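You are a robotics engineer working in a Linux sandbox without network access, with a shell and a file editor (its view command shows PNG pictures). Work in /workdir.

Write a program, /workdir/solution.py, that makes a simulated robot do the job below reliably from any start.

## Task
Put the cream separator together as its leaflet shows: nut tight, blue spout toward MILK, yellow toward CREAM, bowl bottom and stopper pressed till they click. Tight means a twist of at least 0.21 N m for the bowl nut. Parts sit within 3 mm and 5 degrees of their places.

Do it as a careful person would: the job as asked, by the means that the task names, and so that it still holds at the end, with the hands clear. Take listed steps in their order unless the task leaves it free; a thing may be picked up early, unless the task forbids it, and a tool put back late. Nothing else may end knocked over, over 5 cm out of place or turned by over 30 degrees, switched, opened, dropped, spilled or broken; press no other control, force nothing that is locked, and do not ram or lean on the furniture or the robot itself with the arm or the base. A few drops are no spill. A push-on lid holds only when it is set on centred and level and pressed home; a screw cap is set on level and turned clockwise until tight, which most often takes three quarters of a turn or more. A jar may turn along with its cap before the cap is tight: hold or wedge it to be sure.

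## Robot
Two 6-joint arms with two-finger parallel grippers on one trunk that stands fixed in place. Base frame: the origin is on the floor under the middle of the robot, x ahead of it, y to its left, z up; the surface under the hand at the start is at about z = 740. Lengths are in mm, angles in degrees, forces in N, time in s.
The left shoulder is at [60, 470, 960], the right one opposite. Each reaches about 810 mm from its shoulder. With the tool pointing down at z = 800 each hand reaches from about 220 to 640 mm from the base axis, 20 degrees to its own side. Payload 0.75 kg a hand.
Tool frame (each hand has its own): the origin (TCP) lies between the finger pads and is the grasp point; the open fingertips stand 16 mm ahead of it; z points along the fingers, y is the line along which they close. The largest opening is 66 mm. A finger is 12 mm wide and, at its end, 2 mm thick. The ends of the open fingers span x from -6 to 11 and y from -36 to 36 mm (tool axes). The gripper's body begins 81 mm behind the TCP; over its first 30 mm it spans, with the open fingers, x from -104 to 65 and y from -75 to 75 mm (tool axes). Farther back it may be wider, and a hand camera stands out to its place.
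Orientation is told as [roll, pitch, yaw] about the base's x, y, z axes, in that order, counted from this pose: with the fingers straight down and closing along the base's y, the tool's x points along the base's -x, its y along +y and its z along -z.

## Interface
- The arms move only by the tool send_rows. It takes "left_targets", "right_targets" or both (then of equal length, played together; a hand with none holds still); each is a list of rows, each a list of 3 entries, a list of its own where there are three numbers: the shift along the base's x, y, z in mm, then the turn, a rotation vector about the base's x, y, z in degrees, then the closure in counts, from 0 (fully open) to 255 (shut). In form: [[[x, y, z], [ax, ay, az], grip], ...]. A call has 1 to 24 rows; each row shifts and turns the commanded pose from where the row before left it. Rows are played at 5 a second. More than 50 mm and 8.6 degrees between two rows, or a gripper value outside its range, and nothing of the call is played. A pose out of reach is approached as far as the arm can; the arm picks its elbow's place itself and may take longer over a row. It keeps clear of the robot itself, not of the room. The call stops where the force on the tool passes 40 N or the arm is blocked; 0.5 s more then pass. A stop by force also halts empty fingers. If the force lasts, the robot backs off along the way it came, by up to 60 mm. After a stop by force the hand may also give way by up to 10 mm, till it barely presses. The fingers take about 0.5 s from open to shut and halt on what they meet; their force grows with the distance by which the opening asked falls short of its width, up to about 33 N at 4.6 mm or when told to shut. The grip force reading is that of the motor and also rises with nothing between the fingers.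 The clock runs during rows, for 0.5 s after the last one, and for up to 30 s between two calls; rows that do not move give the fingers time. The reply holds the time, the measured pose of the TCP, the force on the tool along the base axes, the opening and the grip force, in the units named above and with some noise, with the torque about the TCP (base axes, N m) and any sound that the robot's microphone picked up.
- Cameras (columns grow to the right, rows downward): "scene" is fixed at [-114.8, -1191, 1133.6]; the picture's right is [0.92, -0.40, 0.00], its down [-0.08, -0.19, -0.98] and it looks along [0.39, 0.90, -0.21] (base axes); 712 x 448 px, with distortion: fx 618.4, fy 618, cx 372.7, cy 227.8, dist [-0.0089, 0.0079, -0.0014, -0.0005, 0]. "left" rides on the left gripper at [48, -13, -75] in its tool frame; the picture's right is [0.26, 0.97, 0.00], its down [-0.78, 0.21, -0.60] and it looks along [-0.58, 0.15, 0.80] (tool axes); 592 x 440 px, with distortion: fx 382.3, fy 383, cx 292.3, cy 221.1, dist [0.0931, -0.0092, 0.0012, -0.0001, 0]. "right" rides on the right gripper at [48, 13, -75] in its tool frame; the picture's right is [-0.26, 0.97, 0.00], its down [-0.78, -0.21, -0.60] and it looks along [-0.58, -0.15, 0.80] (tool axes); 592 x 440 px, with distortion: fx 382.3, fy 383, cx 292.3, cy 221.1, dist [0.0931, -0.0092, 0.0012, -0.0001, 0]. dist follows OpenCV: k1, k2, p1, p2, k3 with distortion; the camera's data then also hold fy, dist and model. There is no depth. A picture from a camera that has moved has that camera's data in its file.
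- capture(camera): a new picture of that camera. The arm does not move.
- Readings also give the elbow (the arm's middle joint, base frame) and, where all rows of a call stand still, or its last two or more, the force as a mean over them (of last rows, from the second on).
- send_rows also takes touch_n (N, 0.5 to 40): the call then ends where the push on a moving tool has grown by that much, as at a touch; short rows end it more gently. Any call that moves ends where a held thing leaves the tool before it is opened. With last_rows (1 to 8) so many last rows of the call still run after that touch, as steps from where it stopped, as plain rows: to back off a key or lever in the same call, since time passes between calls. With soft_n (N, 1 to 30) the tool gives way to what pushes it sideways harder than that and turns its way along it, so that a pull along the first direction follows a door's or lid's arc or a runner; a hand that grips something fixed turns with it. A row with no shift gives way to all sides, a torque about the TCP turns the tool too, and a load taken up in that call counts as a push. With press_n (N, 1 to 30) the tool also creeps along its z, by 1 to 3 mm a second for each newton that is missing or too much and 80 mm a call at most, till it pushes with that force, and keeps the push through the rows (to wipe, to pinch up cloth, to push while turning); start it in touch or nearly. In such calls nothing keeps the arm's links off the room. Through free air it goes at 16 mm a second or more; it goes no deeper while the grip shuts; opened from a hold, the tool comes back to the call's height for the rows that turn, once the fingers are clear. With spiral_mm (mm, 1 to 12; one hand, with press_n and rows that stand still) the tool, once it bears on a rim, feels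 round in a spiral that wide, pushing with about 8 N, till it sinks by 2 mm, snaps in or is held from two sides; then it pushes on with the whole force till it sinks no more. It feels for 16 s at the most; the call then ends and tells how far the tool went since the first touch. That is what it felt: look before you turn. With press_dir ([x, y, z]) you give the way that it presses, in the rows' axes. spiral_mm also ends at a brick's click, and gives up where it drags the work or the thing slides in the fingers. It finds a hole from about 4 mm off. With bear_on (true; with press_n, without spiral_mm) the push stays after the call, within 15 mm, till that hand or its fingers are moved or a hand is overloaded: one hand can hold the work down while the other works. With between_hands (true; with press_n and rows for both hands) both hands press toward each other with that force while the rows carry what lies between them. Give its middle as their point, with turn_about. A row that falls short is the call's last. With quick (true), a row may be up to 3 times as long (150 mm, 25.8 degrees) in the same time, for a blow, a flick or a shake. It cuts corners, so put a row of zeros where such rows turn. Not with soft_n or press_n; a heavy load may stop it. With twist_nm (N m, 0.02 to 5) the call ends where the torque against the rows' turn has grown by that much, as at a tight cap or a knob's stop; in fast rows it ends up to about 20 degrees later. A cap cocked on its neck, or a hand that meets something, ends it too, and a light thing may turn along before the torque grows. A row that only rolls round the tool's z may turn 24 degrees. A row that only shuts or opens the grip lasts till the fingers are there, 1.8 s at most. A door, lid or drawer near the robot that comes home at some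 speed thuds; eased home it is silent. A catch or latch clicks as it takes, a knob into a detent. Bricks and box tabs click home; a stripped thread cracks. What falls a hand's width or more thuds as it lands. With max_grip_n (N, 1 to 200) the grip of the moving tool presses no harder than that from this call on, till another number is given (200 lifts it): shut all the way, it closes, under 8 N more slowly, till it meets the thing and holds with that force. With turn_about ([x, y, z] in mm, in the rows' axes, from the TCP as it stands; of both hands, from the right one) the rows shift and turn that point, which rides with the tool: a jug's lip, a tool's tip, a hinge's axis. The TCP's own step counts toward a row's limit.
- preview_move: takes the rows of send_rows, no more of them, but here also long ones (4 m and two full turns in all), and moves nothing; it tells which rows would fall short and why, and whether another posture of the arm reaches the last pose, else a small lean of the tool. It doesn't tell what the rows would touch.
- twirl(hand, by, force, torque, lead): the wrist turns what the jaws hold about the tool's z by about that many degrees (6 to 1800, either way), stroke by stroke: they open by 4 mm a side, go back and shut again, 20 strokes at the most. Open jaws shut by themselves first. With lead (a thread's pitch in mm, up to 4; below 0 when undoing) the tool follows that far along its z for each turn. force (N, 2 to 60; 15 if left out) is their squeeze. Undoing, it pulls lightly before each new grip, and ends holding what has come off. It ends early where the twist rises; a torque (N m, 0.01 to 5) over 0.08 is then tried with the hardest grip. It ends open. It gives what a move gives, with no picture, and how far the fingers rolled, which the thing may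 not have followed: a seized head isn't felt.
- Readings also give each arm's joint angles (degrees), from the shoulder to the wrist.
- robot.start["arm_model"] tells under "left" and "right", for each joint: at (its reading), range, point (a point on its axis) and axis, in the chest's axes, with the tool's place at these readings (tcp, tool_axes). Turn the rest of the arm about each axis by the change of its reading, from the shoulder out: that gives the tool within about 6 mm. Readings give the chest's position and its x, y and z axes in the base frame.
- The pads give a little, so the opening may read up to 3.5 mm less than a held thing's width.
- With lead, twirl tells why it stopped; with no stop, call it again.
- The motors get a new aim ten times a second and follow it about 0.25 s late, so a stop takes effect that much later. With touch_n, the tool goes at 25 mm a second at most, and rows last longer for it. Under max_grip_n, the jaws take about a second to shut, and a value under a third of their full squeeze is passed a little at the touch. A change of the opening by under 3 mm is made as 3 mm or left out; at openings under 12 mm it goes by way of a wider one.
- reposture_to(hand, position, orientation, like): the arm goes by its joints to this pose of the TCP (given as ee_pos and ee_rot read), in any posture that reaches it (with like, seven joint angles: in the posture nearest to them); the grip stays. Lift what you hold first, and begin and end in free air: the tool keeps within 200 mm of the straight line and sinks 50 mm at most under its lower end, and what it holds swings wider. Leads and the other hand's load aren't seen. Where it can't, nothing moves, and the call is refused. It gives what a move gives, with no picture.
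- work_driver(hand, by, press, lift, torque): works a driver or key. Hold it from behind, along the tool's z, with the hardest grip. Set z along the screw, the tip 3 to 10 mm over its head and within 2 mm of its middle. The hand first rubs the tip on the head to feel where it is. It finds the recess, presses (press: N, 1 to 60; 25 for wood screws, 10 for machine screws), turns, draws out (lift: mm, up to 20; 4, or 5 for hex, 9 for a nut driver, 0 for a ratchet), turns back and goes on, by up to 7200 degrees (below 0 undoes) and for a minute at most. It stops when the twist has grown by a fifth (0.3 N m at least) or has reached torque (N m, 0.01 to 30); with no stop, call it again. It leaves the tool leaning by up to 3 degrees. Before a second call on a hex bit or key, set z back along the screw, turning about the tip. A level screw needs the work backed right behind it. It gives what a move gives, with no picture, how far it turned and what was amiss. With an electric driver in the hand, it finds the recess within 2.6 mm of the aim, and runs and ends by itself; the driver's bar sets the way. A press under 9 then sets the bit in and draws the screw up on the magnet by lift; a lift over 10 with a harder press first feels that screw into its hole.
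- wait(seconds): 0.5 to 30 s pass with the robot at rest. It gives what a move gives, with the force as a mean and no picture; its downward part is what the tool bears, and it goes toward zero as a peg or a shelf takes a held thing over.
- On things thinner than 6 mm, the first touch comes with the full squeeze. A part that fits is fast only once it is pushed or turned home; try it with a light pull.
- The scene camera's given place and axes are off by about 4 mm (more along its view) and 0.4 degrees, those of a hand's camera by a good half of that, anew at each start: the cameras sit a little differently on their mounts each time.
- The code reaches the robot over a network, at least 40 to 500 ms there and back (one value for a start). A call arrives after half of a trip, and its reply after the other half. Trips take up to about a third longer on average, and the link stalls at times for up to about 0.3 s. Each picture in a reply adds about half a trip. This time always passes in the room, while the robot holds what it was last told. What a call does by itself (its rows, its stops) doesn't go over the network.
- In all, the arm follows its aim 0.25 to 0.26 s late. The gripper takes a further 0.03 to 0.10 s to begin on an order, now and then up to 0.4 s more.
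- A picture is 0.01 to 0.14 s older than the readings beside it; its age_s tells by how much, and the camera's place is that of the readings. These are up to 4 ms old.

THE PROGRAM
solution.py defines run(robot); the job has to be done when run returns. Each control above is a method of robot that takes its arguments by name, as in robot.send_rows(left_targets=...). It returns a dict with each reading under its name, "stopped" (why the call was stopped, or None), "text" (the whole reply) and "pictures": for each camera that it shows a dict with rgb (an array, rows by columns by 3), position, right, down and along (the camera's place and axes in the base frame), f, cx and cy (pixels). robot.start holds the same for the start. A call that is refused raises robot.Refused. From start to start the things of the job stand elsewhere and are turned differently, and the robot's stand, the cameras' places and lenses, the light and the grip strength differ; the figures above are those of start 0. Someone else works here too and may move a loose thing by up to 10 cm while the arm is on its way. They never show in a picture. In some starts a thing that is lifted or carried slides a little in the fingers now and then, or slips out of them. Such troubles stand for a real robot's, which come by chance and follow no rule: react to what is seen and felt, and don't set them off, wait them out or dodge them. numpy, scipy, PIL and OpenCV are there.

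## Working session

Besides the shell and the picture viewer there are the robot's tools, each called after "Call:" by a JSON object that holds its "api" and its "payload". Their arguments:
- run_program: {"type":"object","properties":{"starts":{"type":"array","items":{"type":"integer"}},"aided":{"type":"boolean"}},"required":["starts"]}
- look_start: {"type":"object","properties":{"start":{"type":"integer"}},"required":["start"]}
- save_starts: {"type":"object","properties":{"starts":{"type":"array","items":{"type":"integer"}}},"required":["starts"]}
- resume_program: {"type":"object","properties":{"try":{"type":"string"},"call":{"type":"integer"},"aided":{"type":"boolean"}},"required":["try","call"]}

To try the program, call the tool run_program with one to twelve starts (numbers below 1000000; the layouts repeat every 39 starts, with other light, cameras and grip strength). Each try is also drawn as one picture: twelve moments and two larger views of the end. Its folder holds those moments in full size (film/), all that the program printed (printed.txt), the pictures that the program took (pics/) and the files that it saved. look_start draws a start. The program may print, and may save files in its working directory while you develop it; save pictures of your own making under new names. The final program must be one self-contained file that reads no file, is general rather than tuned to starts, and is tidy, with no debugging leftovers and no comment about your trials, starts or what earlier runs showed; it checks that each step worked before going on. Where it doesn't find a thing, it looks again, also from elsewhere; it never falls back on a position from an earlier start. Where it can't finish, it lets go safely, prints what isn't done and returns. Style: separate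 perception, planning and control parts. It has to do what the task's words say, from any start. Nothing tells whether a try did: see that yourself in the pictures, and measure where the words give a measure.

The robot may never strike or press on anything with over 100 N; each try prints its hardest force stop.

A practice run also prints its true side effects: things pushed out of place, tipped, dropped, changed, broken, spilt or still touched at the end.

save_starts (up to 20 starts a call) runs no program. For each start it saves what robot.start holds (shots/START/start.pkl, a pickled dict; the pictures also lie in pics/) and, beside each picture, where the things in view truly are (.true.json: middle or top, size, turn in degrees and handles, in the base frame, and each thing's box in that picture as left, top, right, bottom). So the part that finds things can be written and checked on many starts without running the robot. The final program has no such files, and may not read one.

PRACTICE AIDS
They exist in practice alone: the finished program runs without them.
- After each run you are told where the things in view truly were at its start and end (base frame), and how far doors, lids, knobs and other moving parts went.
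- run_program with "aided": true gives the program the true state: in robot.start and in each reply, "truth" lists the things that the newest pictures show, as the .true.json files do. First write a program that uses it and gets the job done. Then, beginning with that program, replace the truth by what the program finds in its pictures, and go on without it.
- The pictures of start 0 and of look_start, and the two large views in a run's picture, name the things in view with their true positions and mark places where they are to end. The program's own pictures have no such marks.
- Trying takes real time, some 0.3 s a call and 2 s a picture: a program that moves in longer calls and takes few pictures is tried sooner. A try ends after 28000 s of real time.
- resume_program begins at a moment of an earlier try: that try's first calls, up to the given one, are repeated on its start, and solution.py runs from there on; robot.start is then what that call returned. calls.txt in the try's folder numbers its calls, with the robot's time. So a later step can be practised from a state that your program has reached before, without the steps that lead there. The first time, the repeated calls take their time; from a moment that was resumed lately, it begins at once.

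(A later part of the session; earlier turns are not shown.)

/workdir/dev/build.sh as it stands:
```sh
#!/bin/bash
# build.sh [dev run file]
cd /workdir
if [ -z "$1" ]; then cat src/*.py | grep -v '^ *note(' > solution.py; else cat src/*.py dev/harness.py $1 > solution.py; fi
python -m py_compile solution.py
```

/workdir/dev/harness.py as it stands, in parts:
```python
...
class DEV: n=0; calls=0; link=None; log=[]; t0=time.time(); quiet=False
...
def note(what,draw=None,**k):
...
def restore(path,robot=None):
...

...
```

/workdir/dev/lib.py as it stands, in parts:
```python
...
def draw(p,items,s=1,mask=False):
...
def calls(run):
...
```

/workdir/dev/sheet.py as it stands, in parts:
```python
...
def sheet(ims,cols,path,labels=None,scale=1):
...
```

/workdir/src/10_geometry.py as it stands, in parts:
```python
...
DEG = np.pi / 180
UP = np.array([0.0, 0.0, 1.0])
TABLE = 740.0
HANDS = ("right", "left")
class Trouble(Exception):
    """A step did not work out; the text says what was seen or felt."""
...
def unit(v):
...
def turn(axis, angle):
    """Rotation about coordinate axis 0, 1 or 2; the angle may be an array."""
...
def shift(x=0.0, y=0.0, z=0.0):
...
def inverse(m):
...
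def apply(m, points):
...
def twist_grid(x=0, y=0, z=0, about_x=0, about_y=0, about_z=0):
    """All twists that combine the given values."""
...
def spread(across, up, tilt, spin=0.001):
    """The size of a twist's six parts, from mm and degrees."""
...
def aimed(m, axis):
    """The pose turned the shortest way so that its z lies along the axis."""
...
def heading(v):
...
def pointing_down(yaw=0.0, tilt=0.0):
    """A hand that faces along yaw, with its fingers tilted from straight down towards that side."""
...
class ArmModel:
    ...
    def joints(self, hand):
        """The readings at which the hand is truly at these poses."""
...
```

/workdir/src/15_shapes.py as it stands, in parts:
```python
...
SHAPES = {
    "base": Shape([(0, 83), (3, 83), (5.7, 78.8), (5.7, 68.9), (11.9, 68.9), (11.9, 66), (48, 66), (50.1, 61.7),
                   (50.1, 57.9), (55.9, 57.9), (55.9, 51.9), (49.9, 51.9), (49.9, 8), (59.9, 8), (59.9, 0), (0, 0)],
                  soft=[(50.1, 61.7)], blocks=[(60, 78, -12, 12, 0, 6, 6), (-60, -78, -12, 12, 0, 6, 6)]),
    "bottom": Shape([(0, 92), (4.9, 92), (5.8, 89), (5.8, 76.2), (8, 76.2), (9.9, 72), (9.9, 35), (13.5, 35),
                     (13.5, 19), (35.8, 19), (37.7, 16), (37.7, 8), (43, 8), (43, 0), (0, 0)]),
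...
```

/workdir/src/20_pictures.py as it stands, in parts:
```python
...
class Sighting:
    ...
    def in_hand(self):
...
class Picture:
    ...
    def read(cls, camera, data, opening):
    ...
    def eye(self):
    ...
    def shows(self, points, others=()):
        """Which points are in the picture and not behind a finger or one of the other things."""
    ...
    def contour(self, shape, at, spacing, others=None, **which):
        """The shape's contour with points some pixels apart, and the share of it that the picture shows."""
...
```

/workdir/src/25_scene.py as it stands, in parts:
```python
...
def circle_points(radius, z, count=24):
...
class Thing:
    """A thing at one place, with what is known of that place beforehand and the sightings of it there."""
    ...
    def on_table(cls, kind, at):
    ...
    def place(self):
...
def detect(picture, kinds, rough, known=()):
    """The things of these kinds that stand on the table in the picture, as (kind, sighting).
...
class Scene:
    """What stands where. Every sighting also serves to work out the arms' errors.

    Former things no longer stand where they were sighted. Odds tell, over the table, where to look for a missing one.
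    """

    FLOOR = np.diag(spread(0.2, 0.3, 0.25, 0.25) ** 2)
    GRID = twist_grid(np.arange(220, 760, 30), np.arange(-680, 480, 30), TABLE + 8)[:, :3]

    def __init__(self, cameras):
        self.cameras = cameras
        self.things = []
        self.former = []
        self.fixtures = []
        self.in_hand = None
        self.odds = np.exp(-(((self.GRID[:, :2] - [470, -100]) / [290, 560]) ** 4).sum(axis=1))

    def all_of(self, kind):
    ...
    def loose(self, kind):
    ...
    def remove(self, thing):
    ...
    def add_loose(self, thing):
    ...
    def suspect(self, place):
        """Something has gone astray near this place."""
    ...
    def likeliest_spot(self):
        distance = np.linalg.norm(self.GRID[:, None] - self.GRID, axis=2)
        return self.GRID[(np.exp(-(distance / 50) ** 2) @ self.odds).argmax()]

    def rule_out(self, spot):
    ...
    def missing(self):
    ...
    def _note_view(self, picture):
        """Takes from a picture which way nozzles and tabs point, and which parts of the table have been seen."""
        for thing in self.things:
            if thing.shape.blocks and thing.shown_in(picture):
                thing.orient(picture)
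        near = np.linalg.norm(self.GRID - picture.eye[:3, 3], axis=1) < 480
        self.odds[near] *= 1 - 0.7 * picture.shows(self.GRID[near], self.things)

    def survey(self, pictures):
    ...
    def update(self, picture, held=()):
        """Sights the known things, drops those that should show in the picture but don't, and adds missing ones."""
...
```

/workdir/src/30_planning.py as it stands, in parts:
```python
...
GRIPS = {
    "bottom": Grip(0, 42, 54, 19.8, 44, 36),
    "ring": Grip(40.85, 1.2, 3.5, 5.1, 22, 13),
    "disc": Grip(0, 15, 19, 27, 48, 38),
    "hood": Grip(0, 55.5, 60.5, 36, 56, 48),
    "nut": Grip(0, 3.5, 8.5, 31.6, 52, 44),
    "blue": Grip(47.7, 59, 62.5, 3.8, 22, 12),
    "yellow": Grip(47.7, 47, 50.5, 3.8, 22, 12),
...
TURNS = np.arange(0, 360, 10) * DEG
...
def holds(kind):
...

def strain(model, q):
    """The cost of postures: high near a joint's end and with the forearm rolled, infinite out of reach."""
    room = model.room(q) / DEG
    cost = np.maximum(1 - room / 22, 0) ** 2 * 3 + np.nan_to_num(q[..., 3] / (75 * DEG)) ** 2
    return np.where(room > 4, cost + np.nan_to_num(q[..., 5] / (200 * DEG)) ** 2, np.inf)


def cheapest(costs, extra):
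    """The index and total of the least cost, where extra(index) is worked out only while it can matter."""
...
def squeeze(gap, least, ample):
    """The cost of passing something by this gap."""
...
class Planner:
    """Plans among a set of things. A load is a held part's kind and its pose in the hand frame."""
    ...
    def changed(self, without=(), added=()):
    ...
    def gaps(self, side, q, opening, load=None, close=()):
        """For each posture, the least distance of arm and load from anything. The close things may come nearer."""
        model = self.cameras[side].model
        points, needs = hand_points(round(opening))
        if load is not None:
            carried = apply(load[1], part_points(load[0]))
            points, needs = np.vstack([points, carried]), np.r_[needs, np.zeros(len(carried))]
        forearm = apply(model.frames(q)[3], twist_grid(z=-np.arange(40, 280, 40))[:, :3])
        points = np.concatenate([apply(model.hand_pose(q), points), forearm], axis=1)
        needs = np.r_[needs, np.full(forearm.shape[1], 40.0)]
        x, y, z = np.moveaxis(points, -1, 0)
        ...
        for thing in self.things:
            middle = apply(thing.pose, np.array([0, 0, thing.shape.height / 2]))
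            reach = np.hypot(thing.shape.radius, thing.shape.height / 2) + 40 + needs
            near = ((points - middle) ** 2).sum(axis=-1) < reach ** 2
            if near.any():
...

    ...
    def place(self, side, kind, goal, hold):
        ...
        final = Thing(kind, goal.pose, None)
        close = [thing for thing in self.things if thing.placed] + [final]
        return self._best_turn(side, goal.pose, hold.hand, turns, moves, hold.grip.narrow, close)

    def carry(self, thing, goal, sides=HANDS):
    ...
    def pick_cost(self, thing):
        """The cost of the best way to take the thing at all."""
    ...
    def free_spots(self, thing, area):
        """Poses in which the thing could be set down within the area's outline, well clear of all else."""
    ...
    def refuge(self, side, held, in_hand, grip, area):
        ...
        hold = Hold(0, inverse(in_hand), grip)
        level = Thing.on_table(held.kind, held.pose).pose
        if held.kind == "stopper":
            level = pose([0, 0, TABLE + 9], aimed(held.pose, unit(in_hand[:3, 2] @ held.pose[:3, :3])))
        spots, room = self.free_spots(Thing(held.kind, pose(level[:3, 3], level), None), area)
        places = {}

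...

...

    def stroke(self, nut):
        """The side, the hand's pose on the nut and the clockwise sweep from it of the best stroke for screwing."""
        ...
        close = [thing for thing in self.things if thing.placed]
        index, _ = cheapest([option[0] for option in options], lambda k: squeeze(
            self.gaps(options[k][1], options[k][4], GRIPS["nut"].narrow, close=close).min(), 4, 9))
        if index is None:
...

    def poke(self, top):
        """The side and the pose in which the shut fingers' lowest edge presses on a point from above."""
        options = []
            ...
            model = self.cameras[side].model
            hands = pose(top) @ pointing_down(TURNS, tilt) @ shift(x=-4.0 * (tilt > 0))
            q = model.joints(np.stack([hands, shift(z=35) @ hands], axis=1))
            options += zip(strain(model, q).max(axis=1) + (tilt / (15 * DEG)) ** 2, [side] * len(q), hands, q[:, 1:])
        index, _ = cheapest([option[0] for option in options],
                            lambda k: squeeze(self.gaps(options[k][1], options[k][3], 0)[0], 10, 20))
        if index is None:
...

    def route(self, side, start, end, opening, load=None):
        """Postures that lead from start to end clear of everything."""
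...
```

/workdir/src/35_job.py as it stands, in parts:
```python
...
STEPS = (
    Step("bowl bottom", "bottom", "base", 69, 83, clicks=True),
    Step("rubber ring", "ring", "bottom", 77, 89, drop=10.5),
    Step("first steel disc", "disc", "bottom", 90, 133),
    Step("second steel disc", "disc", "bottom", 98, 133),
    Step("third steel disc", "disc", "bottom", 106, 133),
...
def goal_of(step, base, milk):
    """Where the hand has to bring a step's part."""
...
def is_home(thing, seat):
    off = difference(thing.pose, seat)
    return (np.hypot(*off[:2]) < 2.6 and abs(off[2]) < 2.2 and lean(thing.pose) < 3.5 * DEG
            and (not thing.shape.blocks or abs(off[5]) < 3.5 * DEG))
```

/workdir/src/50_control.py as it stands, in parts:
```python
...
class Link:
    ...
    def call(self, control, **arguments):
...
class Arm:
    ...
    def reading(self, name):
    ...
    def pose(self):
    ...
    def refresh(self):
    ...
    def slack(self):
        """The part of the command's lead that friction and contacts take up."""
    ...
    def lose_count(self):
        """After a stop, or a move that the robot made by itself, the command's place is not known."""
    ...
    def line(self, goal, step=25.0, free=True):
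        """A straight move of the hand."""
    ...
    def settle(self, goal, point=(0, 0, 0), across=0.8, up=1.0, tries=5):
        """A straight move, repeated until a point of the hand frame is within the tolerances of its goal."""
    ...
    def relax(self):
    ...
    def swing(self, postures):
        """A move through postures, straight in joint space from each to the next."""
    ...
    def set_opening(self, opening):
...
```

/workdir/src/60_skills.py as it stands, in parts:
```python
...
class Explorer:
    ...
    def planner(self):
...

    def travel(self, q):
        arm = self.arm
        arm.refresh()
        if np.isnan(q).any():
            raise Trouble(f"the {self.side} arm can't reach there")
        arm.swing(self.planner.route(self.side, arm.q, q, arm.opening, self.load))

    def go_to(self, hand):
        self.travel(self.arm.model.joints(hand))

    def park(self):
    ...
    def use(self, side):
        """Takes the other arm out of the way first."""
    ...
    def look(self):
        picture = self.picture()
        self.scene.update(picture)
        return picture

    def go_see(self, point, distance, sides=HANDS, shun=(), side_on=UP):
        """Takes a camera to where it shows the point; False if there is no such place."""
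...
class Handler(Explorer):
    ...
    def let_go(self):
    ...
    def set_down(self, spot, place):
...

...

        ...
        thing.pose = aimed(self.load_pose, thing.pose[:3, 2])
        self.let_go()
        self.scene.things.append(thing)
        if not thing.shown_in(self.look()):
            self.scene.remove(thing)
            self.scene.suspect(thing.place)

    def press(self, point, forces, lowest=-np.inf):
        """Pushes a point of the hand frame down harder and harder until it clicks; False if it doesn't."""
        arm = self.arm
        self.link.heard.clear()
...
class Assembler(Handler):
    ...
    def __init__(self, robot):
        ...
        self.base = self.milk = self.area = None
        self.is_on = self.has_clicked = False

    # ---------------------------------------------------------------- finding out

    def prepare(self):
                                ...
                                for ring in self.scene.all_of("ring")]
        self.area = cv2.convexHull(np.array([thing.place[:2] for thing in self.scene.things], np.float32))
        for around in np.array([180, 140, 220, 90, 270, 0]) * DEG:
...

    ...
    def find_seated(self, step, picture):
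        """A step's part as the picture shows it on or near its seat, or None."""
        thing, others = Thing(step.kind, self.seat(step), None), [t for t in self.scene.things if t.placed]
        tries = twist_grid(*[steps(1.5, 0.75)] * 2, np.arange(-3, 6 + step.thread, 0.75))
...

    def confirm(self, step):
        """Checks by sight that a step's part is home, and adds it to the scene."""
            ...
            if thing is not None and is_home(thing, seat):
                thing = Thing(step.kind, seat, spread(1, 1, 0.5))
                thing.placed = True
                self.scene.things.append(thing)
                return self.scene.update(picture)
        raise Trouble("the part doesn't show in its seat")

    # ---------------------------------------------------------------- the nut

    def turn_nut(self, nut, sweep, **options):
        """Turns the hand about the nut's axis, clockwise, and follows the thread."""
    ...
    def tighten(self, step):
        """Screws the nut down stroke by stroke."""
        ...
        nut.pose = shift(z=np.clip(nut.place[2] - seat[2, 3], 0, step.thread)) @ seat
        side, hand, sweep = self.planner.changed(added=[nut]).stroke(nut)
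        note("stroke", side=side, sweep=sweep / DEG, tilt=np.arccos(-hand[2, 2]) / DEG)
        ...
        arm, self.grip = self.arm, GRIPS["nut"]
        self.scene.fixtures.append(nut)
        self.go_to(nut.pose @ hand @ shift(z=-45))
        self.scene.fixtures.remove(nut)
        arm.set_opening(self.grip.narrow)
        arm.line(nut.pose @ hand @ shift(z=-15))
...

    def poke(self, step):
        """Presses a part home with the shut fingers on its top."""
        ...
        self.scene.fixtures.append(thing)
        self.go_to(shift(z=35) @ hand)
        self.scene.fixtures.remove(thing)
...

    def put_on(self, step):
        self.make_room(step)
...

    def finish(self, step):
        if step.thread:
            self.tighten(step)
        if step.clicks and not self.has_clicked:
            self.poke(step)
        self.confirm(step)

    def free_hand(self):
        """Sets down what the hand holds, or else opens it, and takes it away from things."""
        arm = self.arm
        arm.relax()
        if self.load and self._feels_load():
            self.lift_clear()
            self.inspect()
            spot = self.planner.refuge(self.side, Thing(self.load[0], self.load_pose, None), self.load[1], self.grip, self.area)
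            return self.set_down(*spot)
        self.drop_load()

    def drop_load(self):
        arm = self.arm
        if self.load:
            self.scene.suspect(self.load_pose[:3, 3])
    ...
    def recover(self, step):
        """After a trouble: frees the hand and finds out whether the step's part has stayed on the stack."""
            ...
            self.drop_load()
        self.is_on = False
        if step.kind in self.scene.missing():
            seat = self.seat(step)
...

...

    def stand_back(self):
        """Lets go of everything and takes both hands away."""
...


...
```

View /workdir/pics/ns.png

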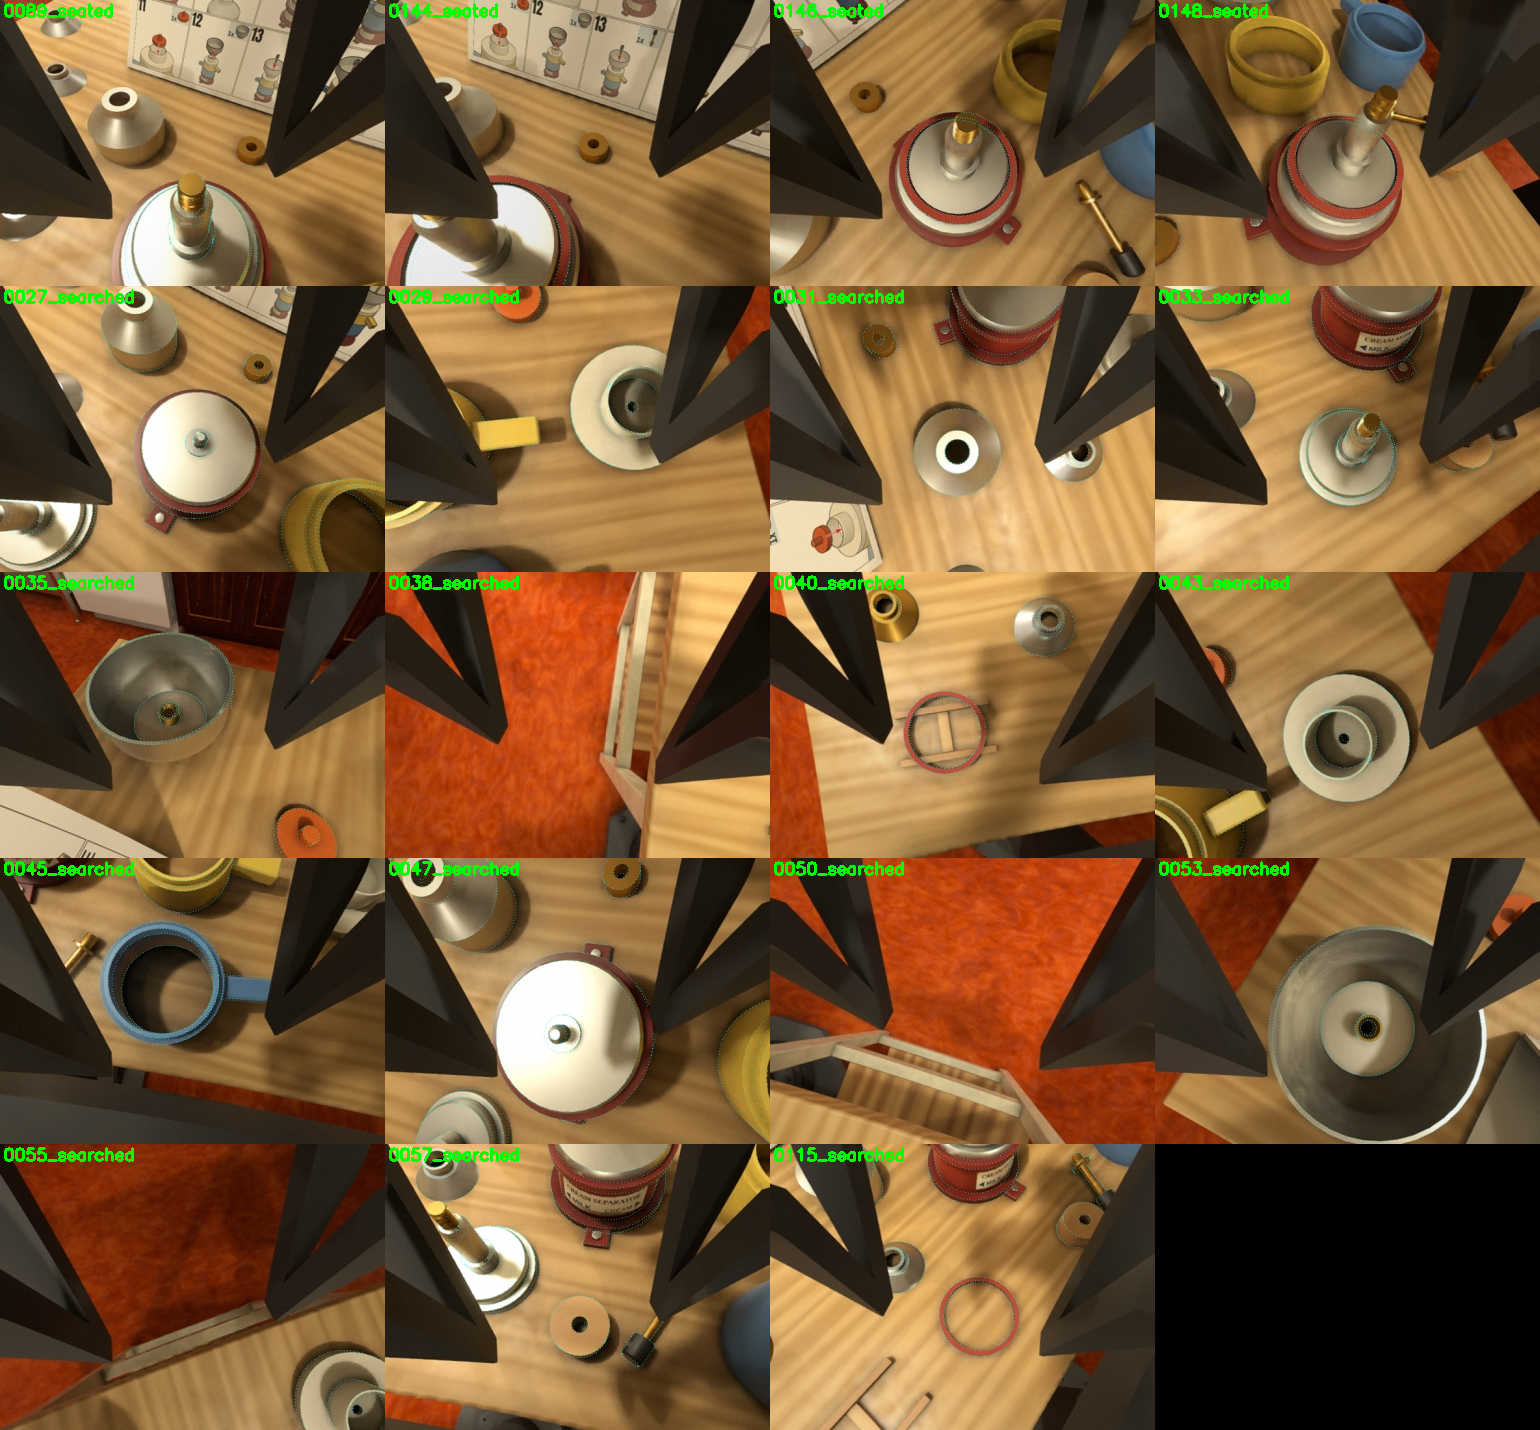

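```bash
cd /workdir; cat >> dev/lib.py <<'E'
def pics(run,w,a=0,b=10**9):
    return {n:Picture.read(w.cameras[x['camera']],k['pic'],k['state'][x['camera']+'_opening']) for n,c,x,k in calls(run) if c=='capture' and a<=n<=b}
def ck(run,name): return restore(glob.glob(f'/workdir/runs/{run}*')[0]+f'/ck_{name}.pkl')
E
cat > dev/t19.py <<'E'
from lib import *
w=ck('018','step0'); P=pics('018',w,0,24); st=w.scene.all_of('stopper')[0]; ims=[]
for n,p in P.items():
    X,_,share=p.contour(st.shape,st.pose,4,[t for t in w.scene.things if t is not st])
    print(n,round(share,2),[(k,round(s.support,2)) for k,s in detect(p,['stopper'],False)])
    ims.append(draw(p,[(st.shape,st.pose)]))
sheet(ims,4,'pics/a.png',[str(n) for n in P],.65)
E
export OMP_NUM_THREADS=1; python dev/t19.py
```

```text
3 0.0 []
5 0.0 []
7 0.0 []
9 0.53 []
11 0.79 []
13 0.0 []
16 0.0 []
18 0.0 []
20 0.0 []
22 0.0 []
24 0.0 []
```

View /workdir/pics/a.png

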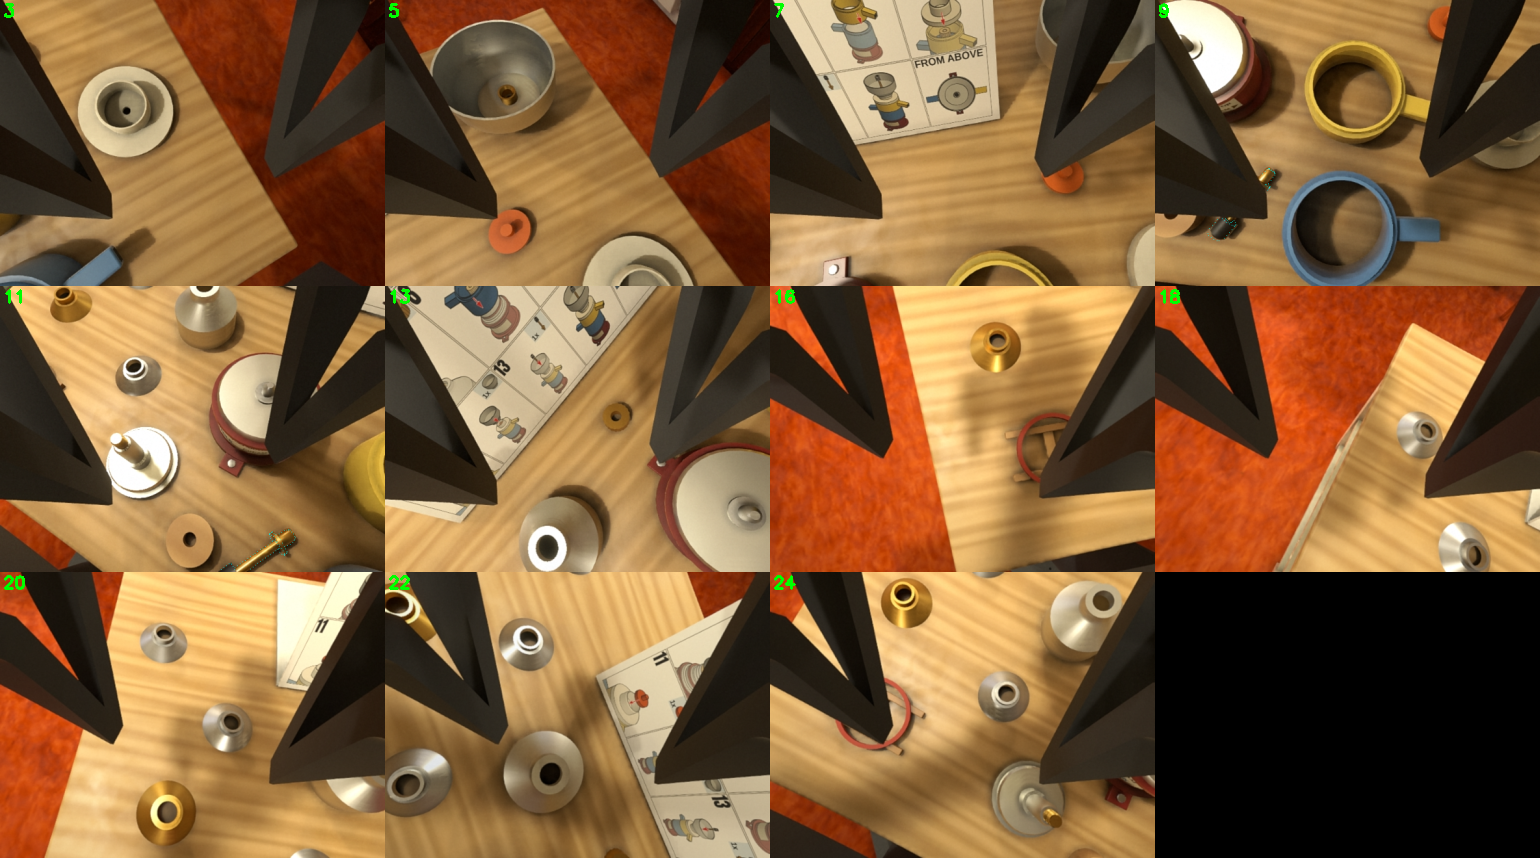

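```bash
cd /workdir; python - <<'E'
p='/workdir/src/25_scene.py'; s=open(p).read()
s=s.replace('''    GRID = twist_grid(np.arange(220, 760, 30), np.arange(-680, 480, 30), TABLE + 8)[:, :3]''','''    GRID = twist_grid(np.arange(230, 760, 25), np.arange(-720, 460, 25), TABLE + 5)[:, :3]''')
s=s.replace('''np.exp(-(((self.GRID[:, :2] - [470, -100]) / [290, 560]) ** 4).sum(axis=1))''','''np.ones(len(self.GRID))''')
s=s.replace('''        distance = np.linalg.norm(self.GRID[:, None] - self.GRID, axis=2)
        return self.GRID[(np.exp(-(distance / 50) ** 2) @ self.odds).argmax()]
''','''        """Among or near the known things, but not under one of them."""
        outline = self.outline()
        odds = self.odds * [np.exp(min(cv2.pointPolygonTest(outline, p[:2], True) + 30, 0) / 25) for p in self.GRID]
        for thing in self.things + self.fixtures:
            local = apply(inverse(thing.pose), self.GRID)
            covered = np.linalg.norm(local[:, :2], axis=1) < thing.shape.outline[:, 0].max(initial=0) + 10
            odds[(covered & (thing.kind != "stopper")) | (thing.shape.distance(local) < 10)] = 0
        distance = np.linalg.norm(self.GRID[:, None] - self.GRID, axis=2)
        return self.GRID[(np.exp(-(distance / 45) ** 2) @ odds).argmax()]

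    def outline(self):
        """The hull of all places where things have stood."""
        return cv2.convexHull(np.array([thing.place[:2] for thing in self.things + self.former], np.float32))
''')
s=s.replace('''        self.odds[near] *= 1 - 0.7 * picture.shows(self.GRID[near], self.things)
''','''        seen = picture.shows(self.GRID[near], self.things)
        around = np.mean([picture.shows(self.GRID[near] + off) for off in circle_points(40, 10, 8)], axis=0)
        self.odds[near] *= 1 - 0.85 * seen * around ** 4
''')
open(p,'w').write(s)

p='/workdir/src/30_planning.py'; s=open(p).read()
s=s.replace('''        middle = apply(thing.pose, np.array([0, 0, thing.shape.height / 2]))
        centred = shift(*-middle[:2], -TABLE) @ thing.pose
''','''        lying = resting(thing.kind, thing.pose)
        centred = shift(*-apply(lying, thing.shape.height / 2 * UP)[:2], -TABLE) @ lying
''')
s=s.replace('''def strain(model''','''def resting(kind, at):
    """The pose in which a part rests on the table when it is set down from this one."""
    if kind != "stopper":
        return pose(np.r_[at[:2, 3], TABLE], aimed(at, UP))
    if at[2, 3] < TABLE + 20 and abs(at[2, 2]) < 0.2:
        return at
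    return pose(np.r_[at[:2, 3], TABLE + 10.5], aimed(at, unit(at[:3, 2] * [1, 1, 0] + [1e-6, 0, 0])))


def strain(model''')
s=s.replace('''        level = Thing.on_table(held.kind, held.pose).pose
        if held.kind == "stopper":
            level = pose([0, 0, TABLE + 9], aimed(held.pose, unit(in_hand[:3, 2] @ held.pose[:3, :3])))
        spots, room = self.free_spots(Thing(held.kind, pose(level[:3, 3], level), None), area)
''','''        spots, room = self.free_spots(held, area)
''')
s=s.replace('''    def poke(self, top):
        """The side and the pose in which the shut fingers' lowest edge presses on a point from above."""''','''    def poke(self, top, yaws=TURNS):
        """The side and the pose in which the shut fingers' lowest edge presses on a point from above."""''')
s=s.replace("pointing_down(TURNS, tilt) @ shift(x=-4.0 * (tilt > 0))","pointing_down(yaws, tilt) @ shift(x=-4.0 * (tilt > 0))")
s=s.replace("options += zip(strain(model, q).max(axis=1) + (tilt / (15 * DEG)) ** 2, [side] * len(q), hands, q[:, 1:])","options += zip(strain(model, q).max(axis=1) + (tilt / (15 * DEG)) ** 2, [side] * len(q), hands, q)")
s=s.replace("lambda k: squeeze(self.gaps(options[k][1], options[k][3], 0)[0], 10, 20))","lambda k: squeeze(self.gaps(options[k][1], options[k][3], 0, close=close).min(), 2, 7))")
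s=s.replace('''        index, _ = cheapest([option[0] for option in options],
                            lambda k: squeeze(self.gaps''','''        close = [thing for thing in self.things if thing.placed]
        index, _ = cheapest([option[0] for option in options],
                            lambda k: squeeze(self.gaps''')
open(p,'w').write(s)

p='/workdir/src/35_job.py'; s=open(p).read()
s=s.replace("abs(off[2]) < 2.2","abs(off[2]) < 1.9")
open(p,'w').write(s)

p='/workdir/src/60_skills.py'; s=open(p).read()
s=s.replace("self.area = cv2.convexHull(np.array([thing.place[:2] for thing in self.scene.things], np.float32))","self.area = self.scene.outline()")
a=s.index('    def confirm(self'); b=s.index('    # ---------------------------------------------------------------- the nut')
s=s[:a]+'''    def sight_seated(self, step):
        """Looks for a step's part on the stack, from where the hand is and then from better places."""
        seat, eyes, found = self.seat(step), [], []
        for attempt in range(3):
            if attempt and not self.go_see(seat[:3, 3] + SHAPES[step.kind].height * UP, 190, shun=eyes):
                break
            picture = self.picture()
            eyes.append(picture.eye[:3, 3])
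            thing = self.find_seated(step, picture)
            self.scene.update(picture, [thing] if thing else [])
            found += [thing] if thing else []
            if thing and (is_home(thing, seat) or len(found) > 1):
                return thing
        return found[0] if found else None

'''+s[b:]
a=s.index('    def poke(self'); b=s.index('    def put_on(self')
s=s[:a]+'''    def poke(self, thing, top, forces, yaws=TURNS):
        """Presses on a point of a part on the stack with the shut fingers. Returns whether that clicked."""
        side, hand = self.planner.poke(top, yaws)
        self.use(side)
        arm = self.arm
        arm.set_opening(0)
        self.go_to(shift(z=35) @ hand, thing)
        arm.line(shift(z=12) @ hand)
        arm.settle(shift(z=4) @ hand)
        arm.line(shift(z=-2) @ hand, free=False)
        clicked = self.press(apply(inverse(hand), top), forces)
        for z in (10, 35):
            arm.line(shift(z=z) @ hand, free=z > 10)
        arm.set_opening(arm.FULL_OPENING)
        return clicked

    def press_round(self, ring):
        """Presses the ring down at its highest place and at two more."""
        highest = heading(-ring.pose[:3, 2])
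        for angle in highest + np.array([0, 110, -110]) * DEG:
            radius = GRIPS["ring"].radius + 0.7
            top = apply(pose(ring.place) @ turn(2, angle), np.array([radius, 0, ring.shape.height]))
            self.poke(ring, top, (5, 9), angle + np.array([90, -90]) * DEG)

'''+s[b:]
a=s.index('    def finish(self'); b=s.index('    def free_hand(self')
s=s[:a]+'''    def finish(self, step):
        """Tightens or presses home a part that is on the stack, and checks by sight that it sits in its place."""
        if step.thread:
            self.tighten(step)
        seat, thing = self.seat(step), self.sight_seated(step)
        if thing and step.clicks and not self.has_clicked:
            self.has_clicked = self.poke(thing, apply(thing.pose, thing.shape.height * UP), self.PUSHES)
            if not self.has_clicked:
                raise Trouble("the part doesn't click")
            thing = self.sight_seated(step)
        if thing and step.drop and not is_home(thing, seat):
            self.press_round(thing)
            thing = self.sight_seated(step)
        if not thing or not is_home(thing, seat):
            raise Trouble("the part doesn't show in its seat")
        thing = Thing(step.kind, seat, spread(1, 1, 0.5))
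        thing.placed = True
        self.scene.things.append(thing)
        self.scene.unlisted = None

'''+s[b:]
s=s.replace('''    def travel(self, q):
        arm = self.arm
        arm.refresh()
        if np.isnan(q).any():
            raise Trouble(f"the {self.side} arm can't reach there")
        arm.swing(self.planner.route(self.side, arm.q, q, arm.opening, self.load))

    def go_to(self, hand):
        self.travel(self.arm.model.joints(hand))
''','''    def travel(self, q):
        arm = self.arm
        arm.refresh()
        if np.isnan(q).any():
            raise Trouble(f"the {self.side} arm can't reach there")
        arm.swing(self.planner.route(self.side, arm.q, q, arm.opening, self.load))

    def go_to(self, hand):
        self.travel(self.arm.model.joints(hand))
''')
s=s.replace("self.go_to(shift(z=35) @ hand, thing)","self.go_to(shift(z=35) @ hand)")
s=s.replace("def poke(self, thing, top,","def poke(self, top,").replace("self.poke(ring, top,","self.poke(top,").replace("self.poke(thing, apply","self.poke(apply")
# the part on the stack counts as a placed thing from the moment it is let go
s=s.replace('''        self.scene.fixtures.append(nut)
        self.go_to(nut.pose @ hand @ shift(z=-45))
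        self.scene.fixtures.remove(nut)
''','''        self.go_to(nut.pose @ hand @ shift(z=-45))
''').replace("self.planner.changed(added=[nut]).stroke(nut)","self.planner.stroke(nut)")
s=s.replace('''        self.let_go()
        self.is_on = True
''','''        self.let_go()
        self.stack(step)

    def stack(self, step):
        """Enters a step's part in the scene as standing in its seat."""
        self.topmost = Thing(step.kind, self.seat(step), spread(1, 1, 0.5))
        self.topmost.placed = True
        self.scene.things.append(self.topmost)
''')
s=s.replace('''        thing = Thing(step.kind, seat, spread(1, 1, 0.5))
        thing.placed = True
        self.scene.things.append(thing)
        self.scene.unlisted = None
''','')
s=s.replace("self.scene.update(picture, [thing] if thing else [])","self.scene.update(picture)")
s=s.replace("thing, others = Thing(step.kind, self.seat(step), None), [t for t in self.scene.things if t.placed]","thing = Thing(step.kind, self.seat(step), None)\n        others = [other for other in self.scene.things if other.placed and other is not self.topmost]")
s=s.replace('''        self.is_on = self.has_clicked = False

    # ---''','''        self.topmost = None
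        self.has_clicked = False

    # ---''')
a=s.index('        self.is_on = False\n        if step.kind in'); b=s.index('    def stand_back')
s=s[:a]+'''        if self.topmost is None and step.kind in self.scene.missing():
            self.stack(step)
        if self.topmost is not None:
            thing = self.sight_seated(step)
            if not (thing and (is_home(thing, self.seat(step)) or step.clicks or step.thread or step.drop)):
                self.scene.things.remove(self.topmost)
                self.topmost = None
                if thing:
                    self.scene.add_loose(thing)
                else:
                    self.scene.suspect(self.base.place)

    def do(self, step):
        self.topmost, self.has_clicked = None, False
        for attempt in range(7):
            try:
                if attempt:
                    self.recover(step)
                if self.topmost is None:
                    self.put_on(step)
                return self.finish(step)
            except Trouble as trouble:
                print(f"{step.name}: {trouble}")
                note("TROUBLE", why=str(trouble))
        raise Trouble(f"gave up on the {step.name}")

'''+s[b:]
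open(p,'w').write(s)
E
cat > dev/e11.py <<'E'

def run(robot):
    w=restore('/workdir/runs/018_start2/ck_step1.pkl',robot); DEV.calls=148
    w.scene.remove(w.scene.all_of('ring')[0]); w.side='right'; w.topmost=None; w.has_clicked=False; w.scene.odds=np.ones(len(Scene.GRID))
    for a in w.arms.values(): a.lose_count()
    w.grip=GRIPS['ring']; w.stack(STEPS[1]); w.finish(STEPS[1])
    for step in STEPS[2:]: w.do(step)
    w.stand_back()
E
dev/build.sh dev/e11.py
```

```text
(no output)
```

Call:
{"api": "resume_program", "payload": {"try": "018_start2", "call": 148}}

```text
start 2: the program crashed; ended at 976 s after 439 calls; force stops 0; side effects: none; picture: runs/019_start2/film.png
truly, at the start (base frame, mm): rubber ring middle [309.0, 154.0, 751.0], turned -93.0 degrees; steel disc middle [401.0, 23.0, 751.0], turned -96.0 degrees; steel disc middle [561.0, 125.0, 751.0], turned 25.0 degrees; steel disc middle [671.0, 224.0, 751.0], turned -92.0 degrees; brass top disc middle [452.0, 188.0, 751.0], turned -173.0 degrees; bowl hood middle [519.0, -19.0, 772.0], turned -90.0 degrees; blue milk spout middle [280.0, -347.0, 772.0], turned 97.0 degrees; yellow cream spout middle [421.0, -337.0, 766.0], turned -92.0 degrees; float chamber middle [425.0, -499.0, 759.0], turned -94.0 degrees; orange float middle [543.0, -414.0, 752.0], turned -50.0 degrees; milk can middle [693.0, -481.0, 779.0], turned -77.0 degrees; bowl bottom middle [302.0, -56.0, 786.0], turned -95.0 degrees; bowl nut middle [559.0, -161.0, 747.0], turned -56.0 degrees; can stopper middle [280.0, -215.0, 750.0], turned -123.0 degrees; ring rest middle [309.0, 154.0, 744.0], turned -93.0 degrees; stopper holder middle [260.0, -150.0, 751.0], turned -90.0 degrees
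truly, at the end (base frame, mm): rubber ring middle [420.0, -150.0, 820.0], turned -107.0 degrees; brass top disc middle [420.0, -150.0, 865.0], turned 141.0 degrees; bowl hood middle [421.0, -150.0, 854.0], turned -93.0 degrees; blue milk spout middle [280.0, -347.0, 772.0], turned 97.0 degrees; yellow cream spout middle [421.0, -337.0, 766.0], turned -92.0 degrees; float chamber middle [425.0, -499.0, 759.0], turned -94.0 degrees; orange float middle [543.0, -414.0, 752.0], turned -50.0 degrees; milk can middle [693.0, -481.0, 779.0], turned -77.0 degrees; bowl bottom middle [420.0, -150.0, 855.0], turned -114.0 degrees; bowl nut middle [420.0, -150.0, 894.0], turned -4.0 degrees; can stopper middle [280.0, -215.0, 750.0], turned -123.0 degrees; stopper holder middle [260.0, -150.0, 751.0], turned -90.0 degrees; separator leaflet middle [724.0, -150.0, 873.0], turned -90.0 degrees; ring rest middle [309.0, 155.0, 744.0], turned -93.0 degrees
blue spout: no arm can bring the part to its place
blue spout: no arm can bring the part to its place
blue spout: no arm can bring the part to its place
blue spout: no arm can bring the part to its place
blue spout: no arm can bring the part to its place
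blue spout: no arm can bring the part to its place
blue spout: no arm can bring the part to its place
Traceback (most recent call last):
  File "solution.py", line 2314, in run
    for step in STEPS[2:]: w.do(step)
                           ~~~~^^^^^^
  File "solution.py", line 2299, in _do2
    save(self,f'step{STEPS.index(step)}'); note('==== '+step.name); _do(self,step)
                                                                    ~~~^^^^^^^^^^^
  File "solution.py", line 2223, in do
    raise Trouble(f"gave up on the {step.name}")
<run_path>.Trouble: gave up on the blue spout
```

```bash
cd /workdir; cut -c1-150 runs/019_start2/notes.txt | grep -vE "down z|\] in miss|before grip|held|at grip|closed" | uniq; cat > dev/t20.py <<'E'
from lib import *
w=ck('019','step8'); step=STEPS[8]; goal=goal_of(step,w.base,w.milk); P=w.planner; th=w.scene.loose('blue')[0]
print(th.pose,w.milk,goal)
print('pick',P.pick_cost(th))
rest=P.changed(without=[th]); n=0
for side in HANDS:
    ok=[(round(h.cost+c,1)) for h in holds('blue')[:400] for c in [rest.place(side,'blue',goal,h)[1]] if np.isfinite(c)]
    print(side,len(ok),sorted(ok)[:5])
h=holds('blue')[9]; m=w.cameras['right'].model
for t in w.scene.things:
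    if t.placed: print(t.kind,t.place,Planner(w.cameras,[t]).gaps('right',m.joints((goal.pose@h.hand)[None]),12,close=[t]))
E
export OMP_NUM_THREADS=1; python dev/t20.py
```

```text
[149] seated support=0.54 share=0.79 off=[ 0.25 -0.89  6.65  2.15  0.2  -0.  ]
[151] seated support=0.84 share=0.77 off=[ 0.06 -1.16  4.87  5.69  1.2  -0.  ]
[157] push F=5 z=86.17 f=[0.3 0.2 2.6]
[158] push F=9 z=80.43 f=[0.2 1.5 1.4]
[173] push F=5 z=83.00 f=[1.2 1.  0.9]
[174] push F=9 z=81.92 f=[ 0.4 -0.8 14.5]
[184] push F=5 z=82.43 f=[ 0.1  0.1 -0.2]
[185] push F=9 z=82.12 f=[0.5 0.  9.3]
[190] seated support=0.72 share=0.25 off=[ 0.22 -0.9   1.05 -0.17  0.97  0.  ]
[190] checkpoint step2 call=190 t=333.23
[190] ==== first steel disc 
[190] plan direct=1.19 relay=False side=right tilt=10.00
[208] entry miss=[ 0.15 -0.39 -1.12 -0.07  0.05 -0.47] f=[ 2.8  1.9 -1.3]
[220] seated support=0.69 share=0.67 off=[ 0.58  0.13  0.17 -0.24 -0.16  0.  ]
[220] checkpoint step3 call=220 t=397.28
[220] ==== second steel disc 
[220] plan direct=7.41 relay=3.83 side=left tilt=40.00
[220] move kind=disc start=[676.63 223.13 740.  ] to=[294.81 -19.08 740.  ] side=left cost=3.82
[248] plan direct=0.00 relay=False side=right tilt=0.00
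[266] entry miss=[-0.31 -0.32  0.01  0.09 -0.17 -0.08] f=[0.9 1.6 1.7]
[278] seated support=0.65 share=0.69 off=[ 0.54 -0.12  0.4  -0.09 -0.24  0.  ]
[278] checkpoint step4 call=278 t=503.23
[278] ==== third steel disc 
[278] plan direct=7.47 relay=1.53 side=left tilt=40.00
[278] move kind=disc start=[566.1  124.46 739.99] to=[294.81 -19.08 740.  ] side=left cost=1.53
[303] plan direct=0.00 relay=False side=right tilt=0.00
[321] entry miss=[ 0.21  0.57 -0.61 -0.17  0.05 -0.07] f=[0.7 0.3 1.2]
[332] seated support=0.64 share=0.74 off=[ 0.51 -0.12  0.3  -0.1  -0.15  0.  ]
[332] checkpoint step5 call=332 t=609.60
[332] ==== brass disc 
[332] plan direct=7.50 relay=0.08 side=left tilt=40.00
[332] move kind=disc start=[457.94 188.15 739.97] to=[294.81 -19.08 740.  ] side=left cost=0.08
[358] plan direct=0.00 relay=False side=right tilt=0.00
[376] entry miss=[ 0.55 -0.29 -0.06 -0.03  0.07 -0.07] f=[0.  1.  0.6]
[386] seated support=0.67 share=0.77 off=[ 0.45 -0.16  0.25 -0.23 -0.12  0.  ]
[386] checkpoint step6 call=386 t=705.01
[386] ==== bowl hood 
[386] plan direct=2.36 relay=False side=right tilt=20.00
[406] entry miss=[ 0.46  0.2  -0.84  0.01 -0.03 -0.2 ] f=[ 1.2  1.6 -2.3]
[415] seated support=0.73 share=0.55 off=[ 0.82 -0.44  0.29 -0.01 -0.18  0.  ]
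[415] checkpoint step7 call=415 t=757.18
[415] ==== bowl nut 
[415] plan direct=1.17 relay=False side=right tilt=10.00
[436] entry miss=[ 0.11  0.3  -0.55  0.02 -0.06  0.29] f=[ 1.5  1.  -2.3]
[446] seated support=0.67 share=0.95 off=[ 0.12 -0.11  9.82 -0.25  0.4   0.  ]
[446] stroke side=right sweep=180.00 tilt=0.00
[455] seated support=0.52 share=0.95 off=[-0.13  0.13 10.18 -0.56  0.6   0.  ]
[457] turned twist=0.07 snug=False f=[ 1.5  3.8 -9.5] z=156.98
[465] seated support=0.51 share=0.95 off=[-0.09  0.01  9.23 -0.93  0.56  0.  ]
[467] turned twist=0.07 snug=False f=[-0.3  1.6  0.5] z=156.15
[472] seated support=0.49 share=0.95 off=[-0.06  0.37  8.37 -0.85  0.24  0.  ]
[474] turned twist=0.01 snug=False f=[ 3.4  3.  -1.8] z=155.31
[479] seated support=0.48 share=0.95 off=[ 0.02  0.4   7.46 -0.52  0.09  0.  ]
[481] turned twist=0.06 snug=False f=[ 2.2  2.2 -3.3] z=154.43
[486] seated support=0.49 share=0.95 off=[-0.06  0.37  6.59 -0.95  0.33  0.  ]
[488] turned twist=0.04 snug=False f=[2.5 2.5 0. ] z=153.55
[493] seated support=0.47 share=0.95 off=[-0.25  0.02  5.91 -0.8   0.39  0.  ]
[495] turned twist=0.03 snug=False f=[ 0.   0.2 -5.8] z=152.78
[501] seated support=0.46 share=0.94 off=[-0.33  0.34  4.9  -0.65 -0.34  0.  ]
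[503] turned twist=0.03 snug=False f=[-1.3  0.6 -1.1] z=151.88
[508] seated support=0.50 share=0.95 off=[-0.15 -0.05  4.14 -0.87 -0.06  0.  ]
[510] turned twist=0.06 snug=False f=[ 0.1  0.5 -5. ] z=151.05
[515] seated support=0.46 share=0.94 off=[-0.17  0.34  2.77 -0.57  0.34  0.  ]
[517] turned twist=0.05 snug=False f=[ 2.2  2.2 -1.6] z=149.96
[522] seated support=0.50 share=0.94 off=[-0.04  0.46  1.79 -0.46 -0.25  0.  ]
[524] turned twist=0.09 snug=False f=[1.6 3.1 0.7] z=148.92
[529] seated support=0.48 share=0.95 off=[-0.15  0.44  0.93 -0.7   0.64  0.  ]
[531] turned twist=0.05 snug=False f=[ 0.6  1.2 -4.9] z=147.97
[536] seated support=0.51 share=0.95 off=[-0.47  0.21  0.24 -0.33  0.27  0.  ]
[538] reply stopped=stopped in row 15 (right hand): the torque grew by the amount asked; the commanded pose is now the measured one
[538] turned twist=-0.22 snug=True f=[-0.6 -1.5  2.1] z=147.15
[543] seated support=0.56 share=0.76 off=[-0.28  0.6  -0.75  0.    1.01 -0.  ]
[546] nip twist=0.15 slipped=0.11 qslack=[-0.15  0.62 -0.25  0.17 -0.35  1.75]
[548] nip twist=0.19 slipped=0.21 qslack=[-0.15 -0.67  0.34  0.23 -0.4   1.97]
[550] nip twist=0.20 slipped=0.23 qslack=[-0.13  0.66 -0.34  0.16 -0.48  2.14]
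[552] nip twist=0.25 slipped=0.15 qslack=[-0.15  0.66 -0.34  0.21 -0.45  2.27]
[554] nip twist=0.24 slipped=0.38 qslack=[-0.11 -0.58  0.21  0.15 -0.27  2.36]
[556] nip twist=0.20 slipped=0.36 qslack=[-0.18  0.71 -0.43  0.32 -0.23  2.06]
[558] nip twist=0.18 slipped=0.43 qslack=[-0.18  0.66 -0.34  0.33 -0.33  1.8 ]
[560] nip twist=0.13 slipped=0.43 qslack=[-0.19  0.72 -0.44  0.35 -0.28  1.48]
[562] nip twist=0.05 slipped=0.48 qslack=[-0.18  0.72 -0.45  0.22 -0.32  0.95]
[564] nip twist=0.13 slipped=0.59 qslack=[-0.16  0.66 -0.36  0.12 -0.37  1.84]
[566] nip twist=0.21 slipped=0.44 qslack=[-0.13  0.66 -0.36  0.07 -0.33  2.55]
[568] nip twist=0.27 slipped=0.47 qslack=[-0.15  0.7  -0.42  0.12 -0.33  2.66]
[570] nip twist=0.27 slipped=0.54 qslack=[-0.12  0.7  -0.41  0.04 -0.41  2.95]
[572] nip twist=0.27 slipped=0.56 qslack=[-0.13  0.64 -0.32  0.19 -0.55  2.91]
[574] nip twist=0.30 slipped=0.51 qslack=[-0.2   0.62 -0.28  0.36 -0.57  2.86]
[581] seated support=0.63 share=0.75 off=[ 0.3   0.26 -1.27  0.33 -1.37  0.  ]
[581] checkpoint step8 call=581 t=1373.29
[581] ==== blue spout 
[581] plan direct=inf relay=None side=None tilt=None
[581] TROUBLE why=no arm can bring the part to its place
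[582] plan direct=inf relay=None side=None tilt=None
[582] TROUBLE why=no arm can bring the part to its place
[583] plan direct=inf relay=None side=None tilt=None
[583] TROUBLE why=no arm can bring the part to its place
[584] plan direct=inf relay=None side=None tilt=None
[584] TROUBLE why=no arm can bring the part to its place
[585] plan direct=inf relay=None side=None tilt=None
[585] TROUBLE why=no arm can bring the part to its place
[586] plan direct=inf relay=None side=None tilt=None
[586] TROUBLE why=no arm can bring the part to its place
[587] plan direct=inf relay=None side=None tilt=None
[587] TROUBLE why=no arm can bring the part to its place
[[   0.13    0.99   -0.    281.21]
 [  -0.99    0.13    0.   -322.8 ]
 [   0.     -0.      1.    740.04]
 [   0.      0.      0.      1.  ]] 1.5707962830835065 Goal(pose=array([[   0.  ,   -1.  ,    0.  ,  424.68],
       [   1.  ,    0.  ,    0.  , -150.24],
       [   0.  ,    0.  ,    1.  ,  797.99],
       [   0.  ,    0.  ,    0.  ,    1.  ]]), above=117.0, sweep=0.0)
pick 0.0005152024794990572
right 0 []
left 0 []
base [ 424.68 -150.24  739.99] [58.1]
bottom [ 424.73 -150.33  809.  ] [24.59]
ring [ 424.69 -150.36  817.  ] [43.33]
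disc [ 424.59 -150.38  830.  ] [32.62]
disc [ 424.66 -150.35  837.99] [26.64]
disc [ 424.65 -150.32  845.98] [20.68]
disc [ 424.65 -150.27  853.98] [15.46]
hood [ 424.64 -150.26  821.98] [2.17]
nut [ 424.68 -150.25  886.99] [14.36]
```

```bash
cd /workdir; sed -i 's/"blue": Grip(47.7, 59, 62.5, 3.8, 22, 12)/"blue": Grip(47.7, 59.4, 62.7, 3.8, 22, 10)/' src/30_planning.py
cat > dev/e12.py <<'E'

def run(robot):
    w=restore('/workdir/runs/019_start2/ck_step8.pkl',robot); arm=w.arm
    nut=Thing('nut',w.seat(STEPS[7]),None)
    side,hand,sweep=w.planner.stroke(nut); yaw=heading(hand[:3,1])-np.pi/2-30*DEG
    arm.set_opening(44)
    for tip,dx,tilt in ((3.5,0,0),(1,0,0),(1,-2.5,0),(1,2.5,0),(6,0,0),(1.5,0,10),(1.5,0,-10),(2,0,20),(3.5,0,0)):
        h=turn(2,yaw)@shift(z=8.5)@pointing_down(0,tilt*DEG)@shift(x=dx,z=(8.5-tip-3*abs(np.sin(tilt*DEG)))/np.cos(tilt*DEG))
        arm.line(nut.pose@h@shift(z=-5)); arm.settle(nut.pose@h,across=.6,up=.6); arm.set_opening(0); T=[];S=[];O=[]
        c=apply(inverse(arm.pose),nut.place); g=arm.reading('grasp_force')
        for k in range(10):
            w.turn_nut(nut,4*DEG); T.append(arm.twist); S.append(arm.slack[5]/DEG); O.append(arm.opening)
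        note('test',tip=tip,dx=dx,tilt=tilt,g=g,T=np.array(T),S=np.array(S),O=np.array(O),off=apply(arm.pose,c)-nut.place,yaw=[t['yaw'] for t in w.link.readings.get('truth',[]) if 'nut' in t['name']])
        arm.relax(); arm.set_opening(44); w.turn_nut(nut,-38*DEG)
        r=w.link.call('capture',camera='right'); note('truth',t=[t for t in r.get('truth',[]) if 'nut' in t['name']])
E
dev/build.sh dev/e12.py
```

```text
(no output)
```

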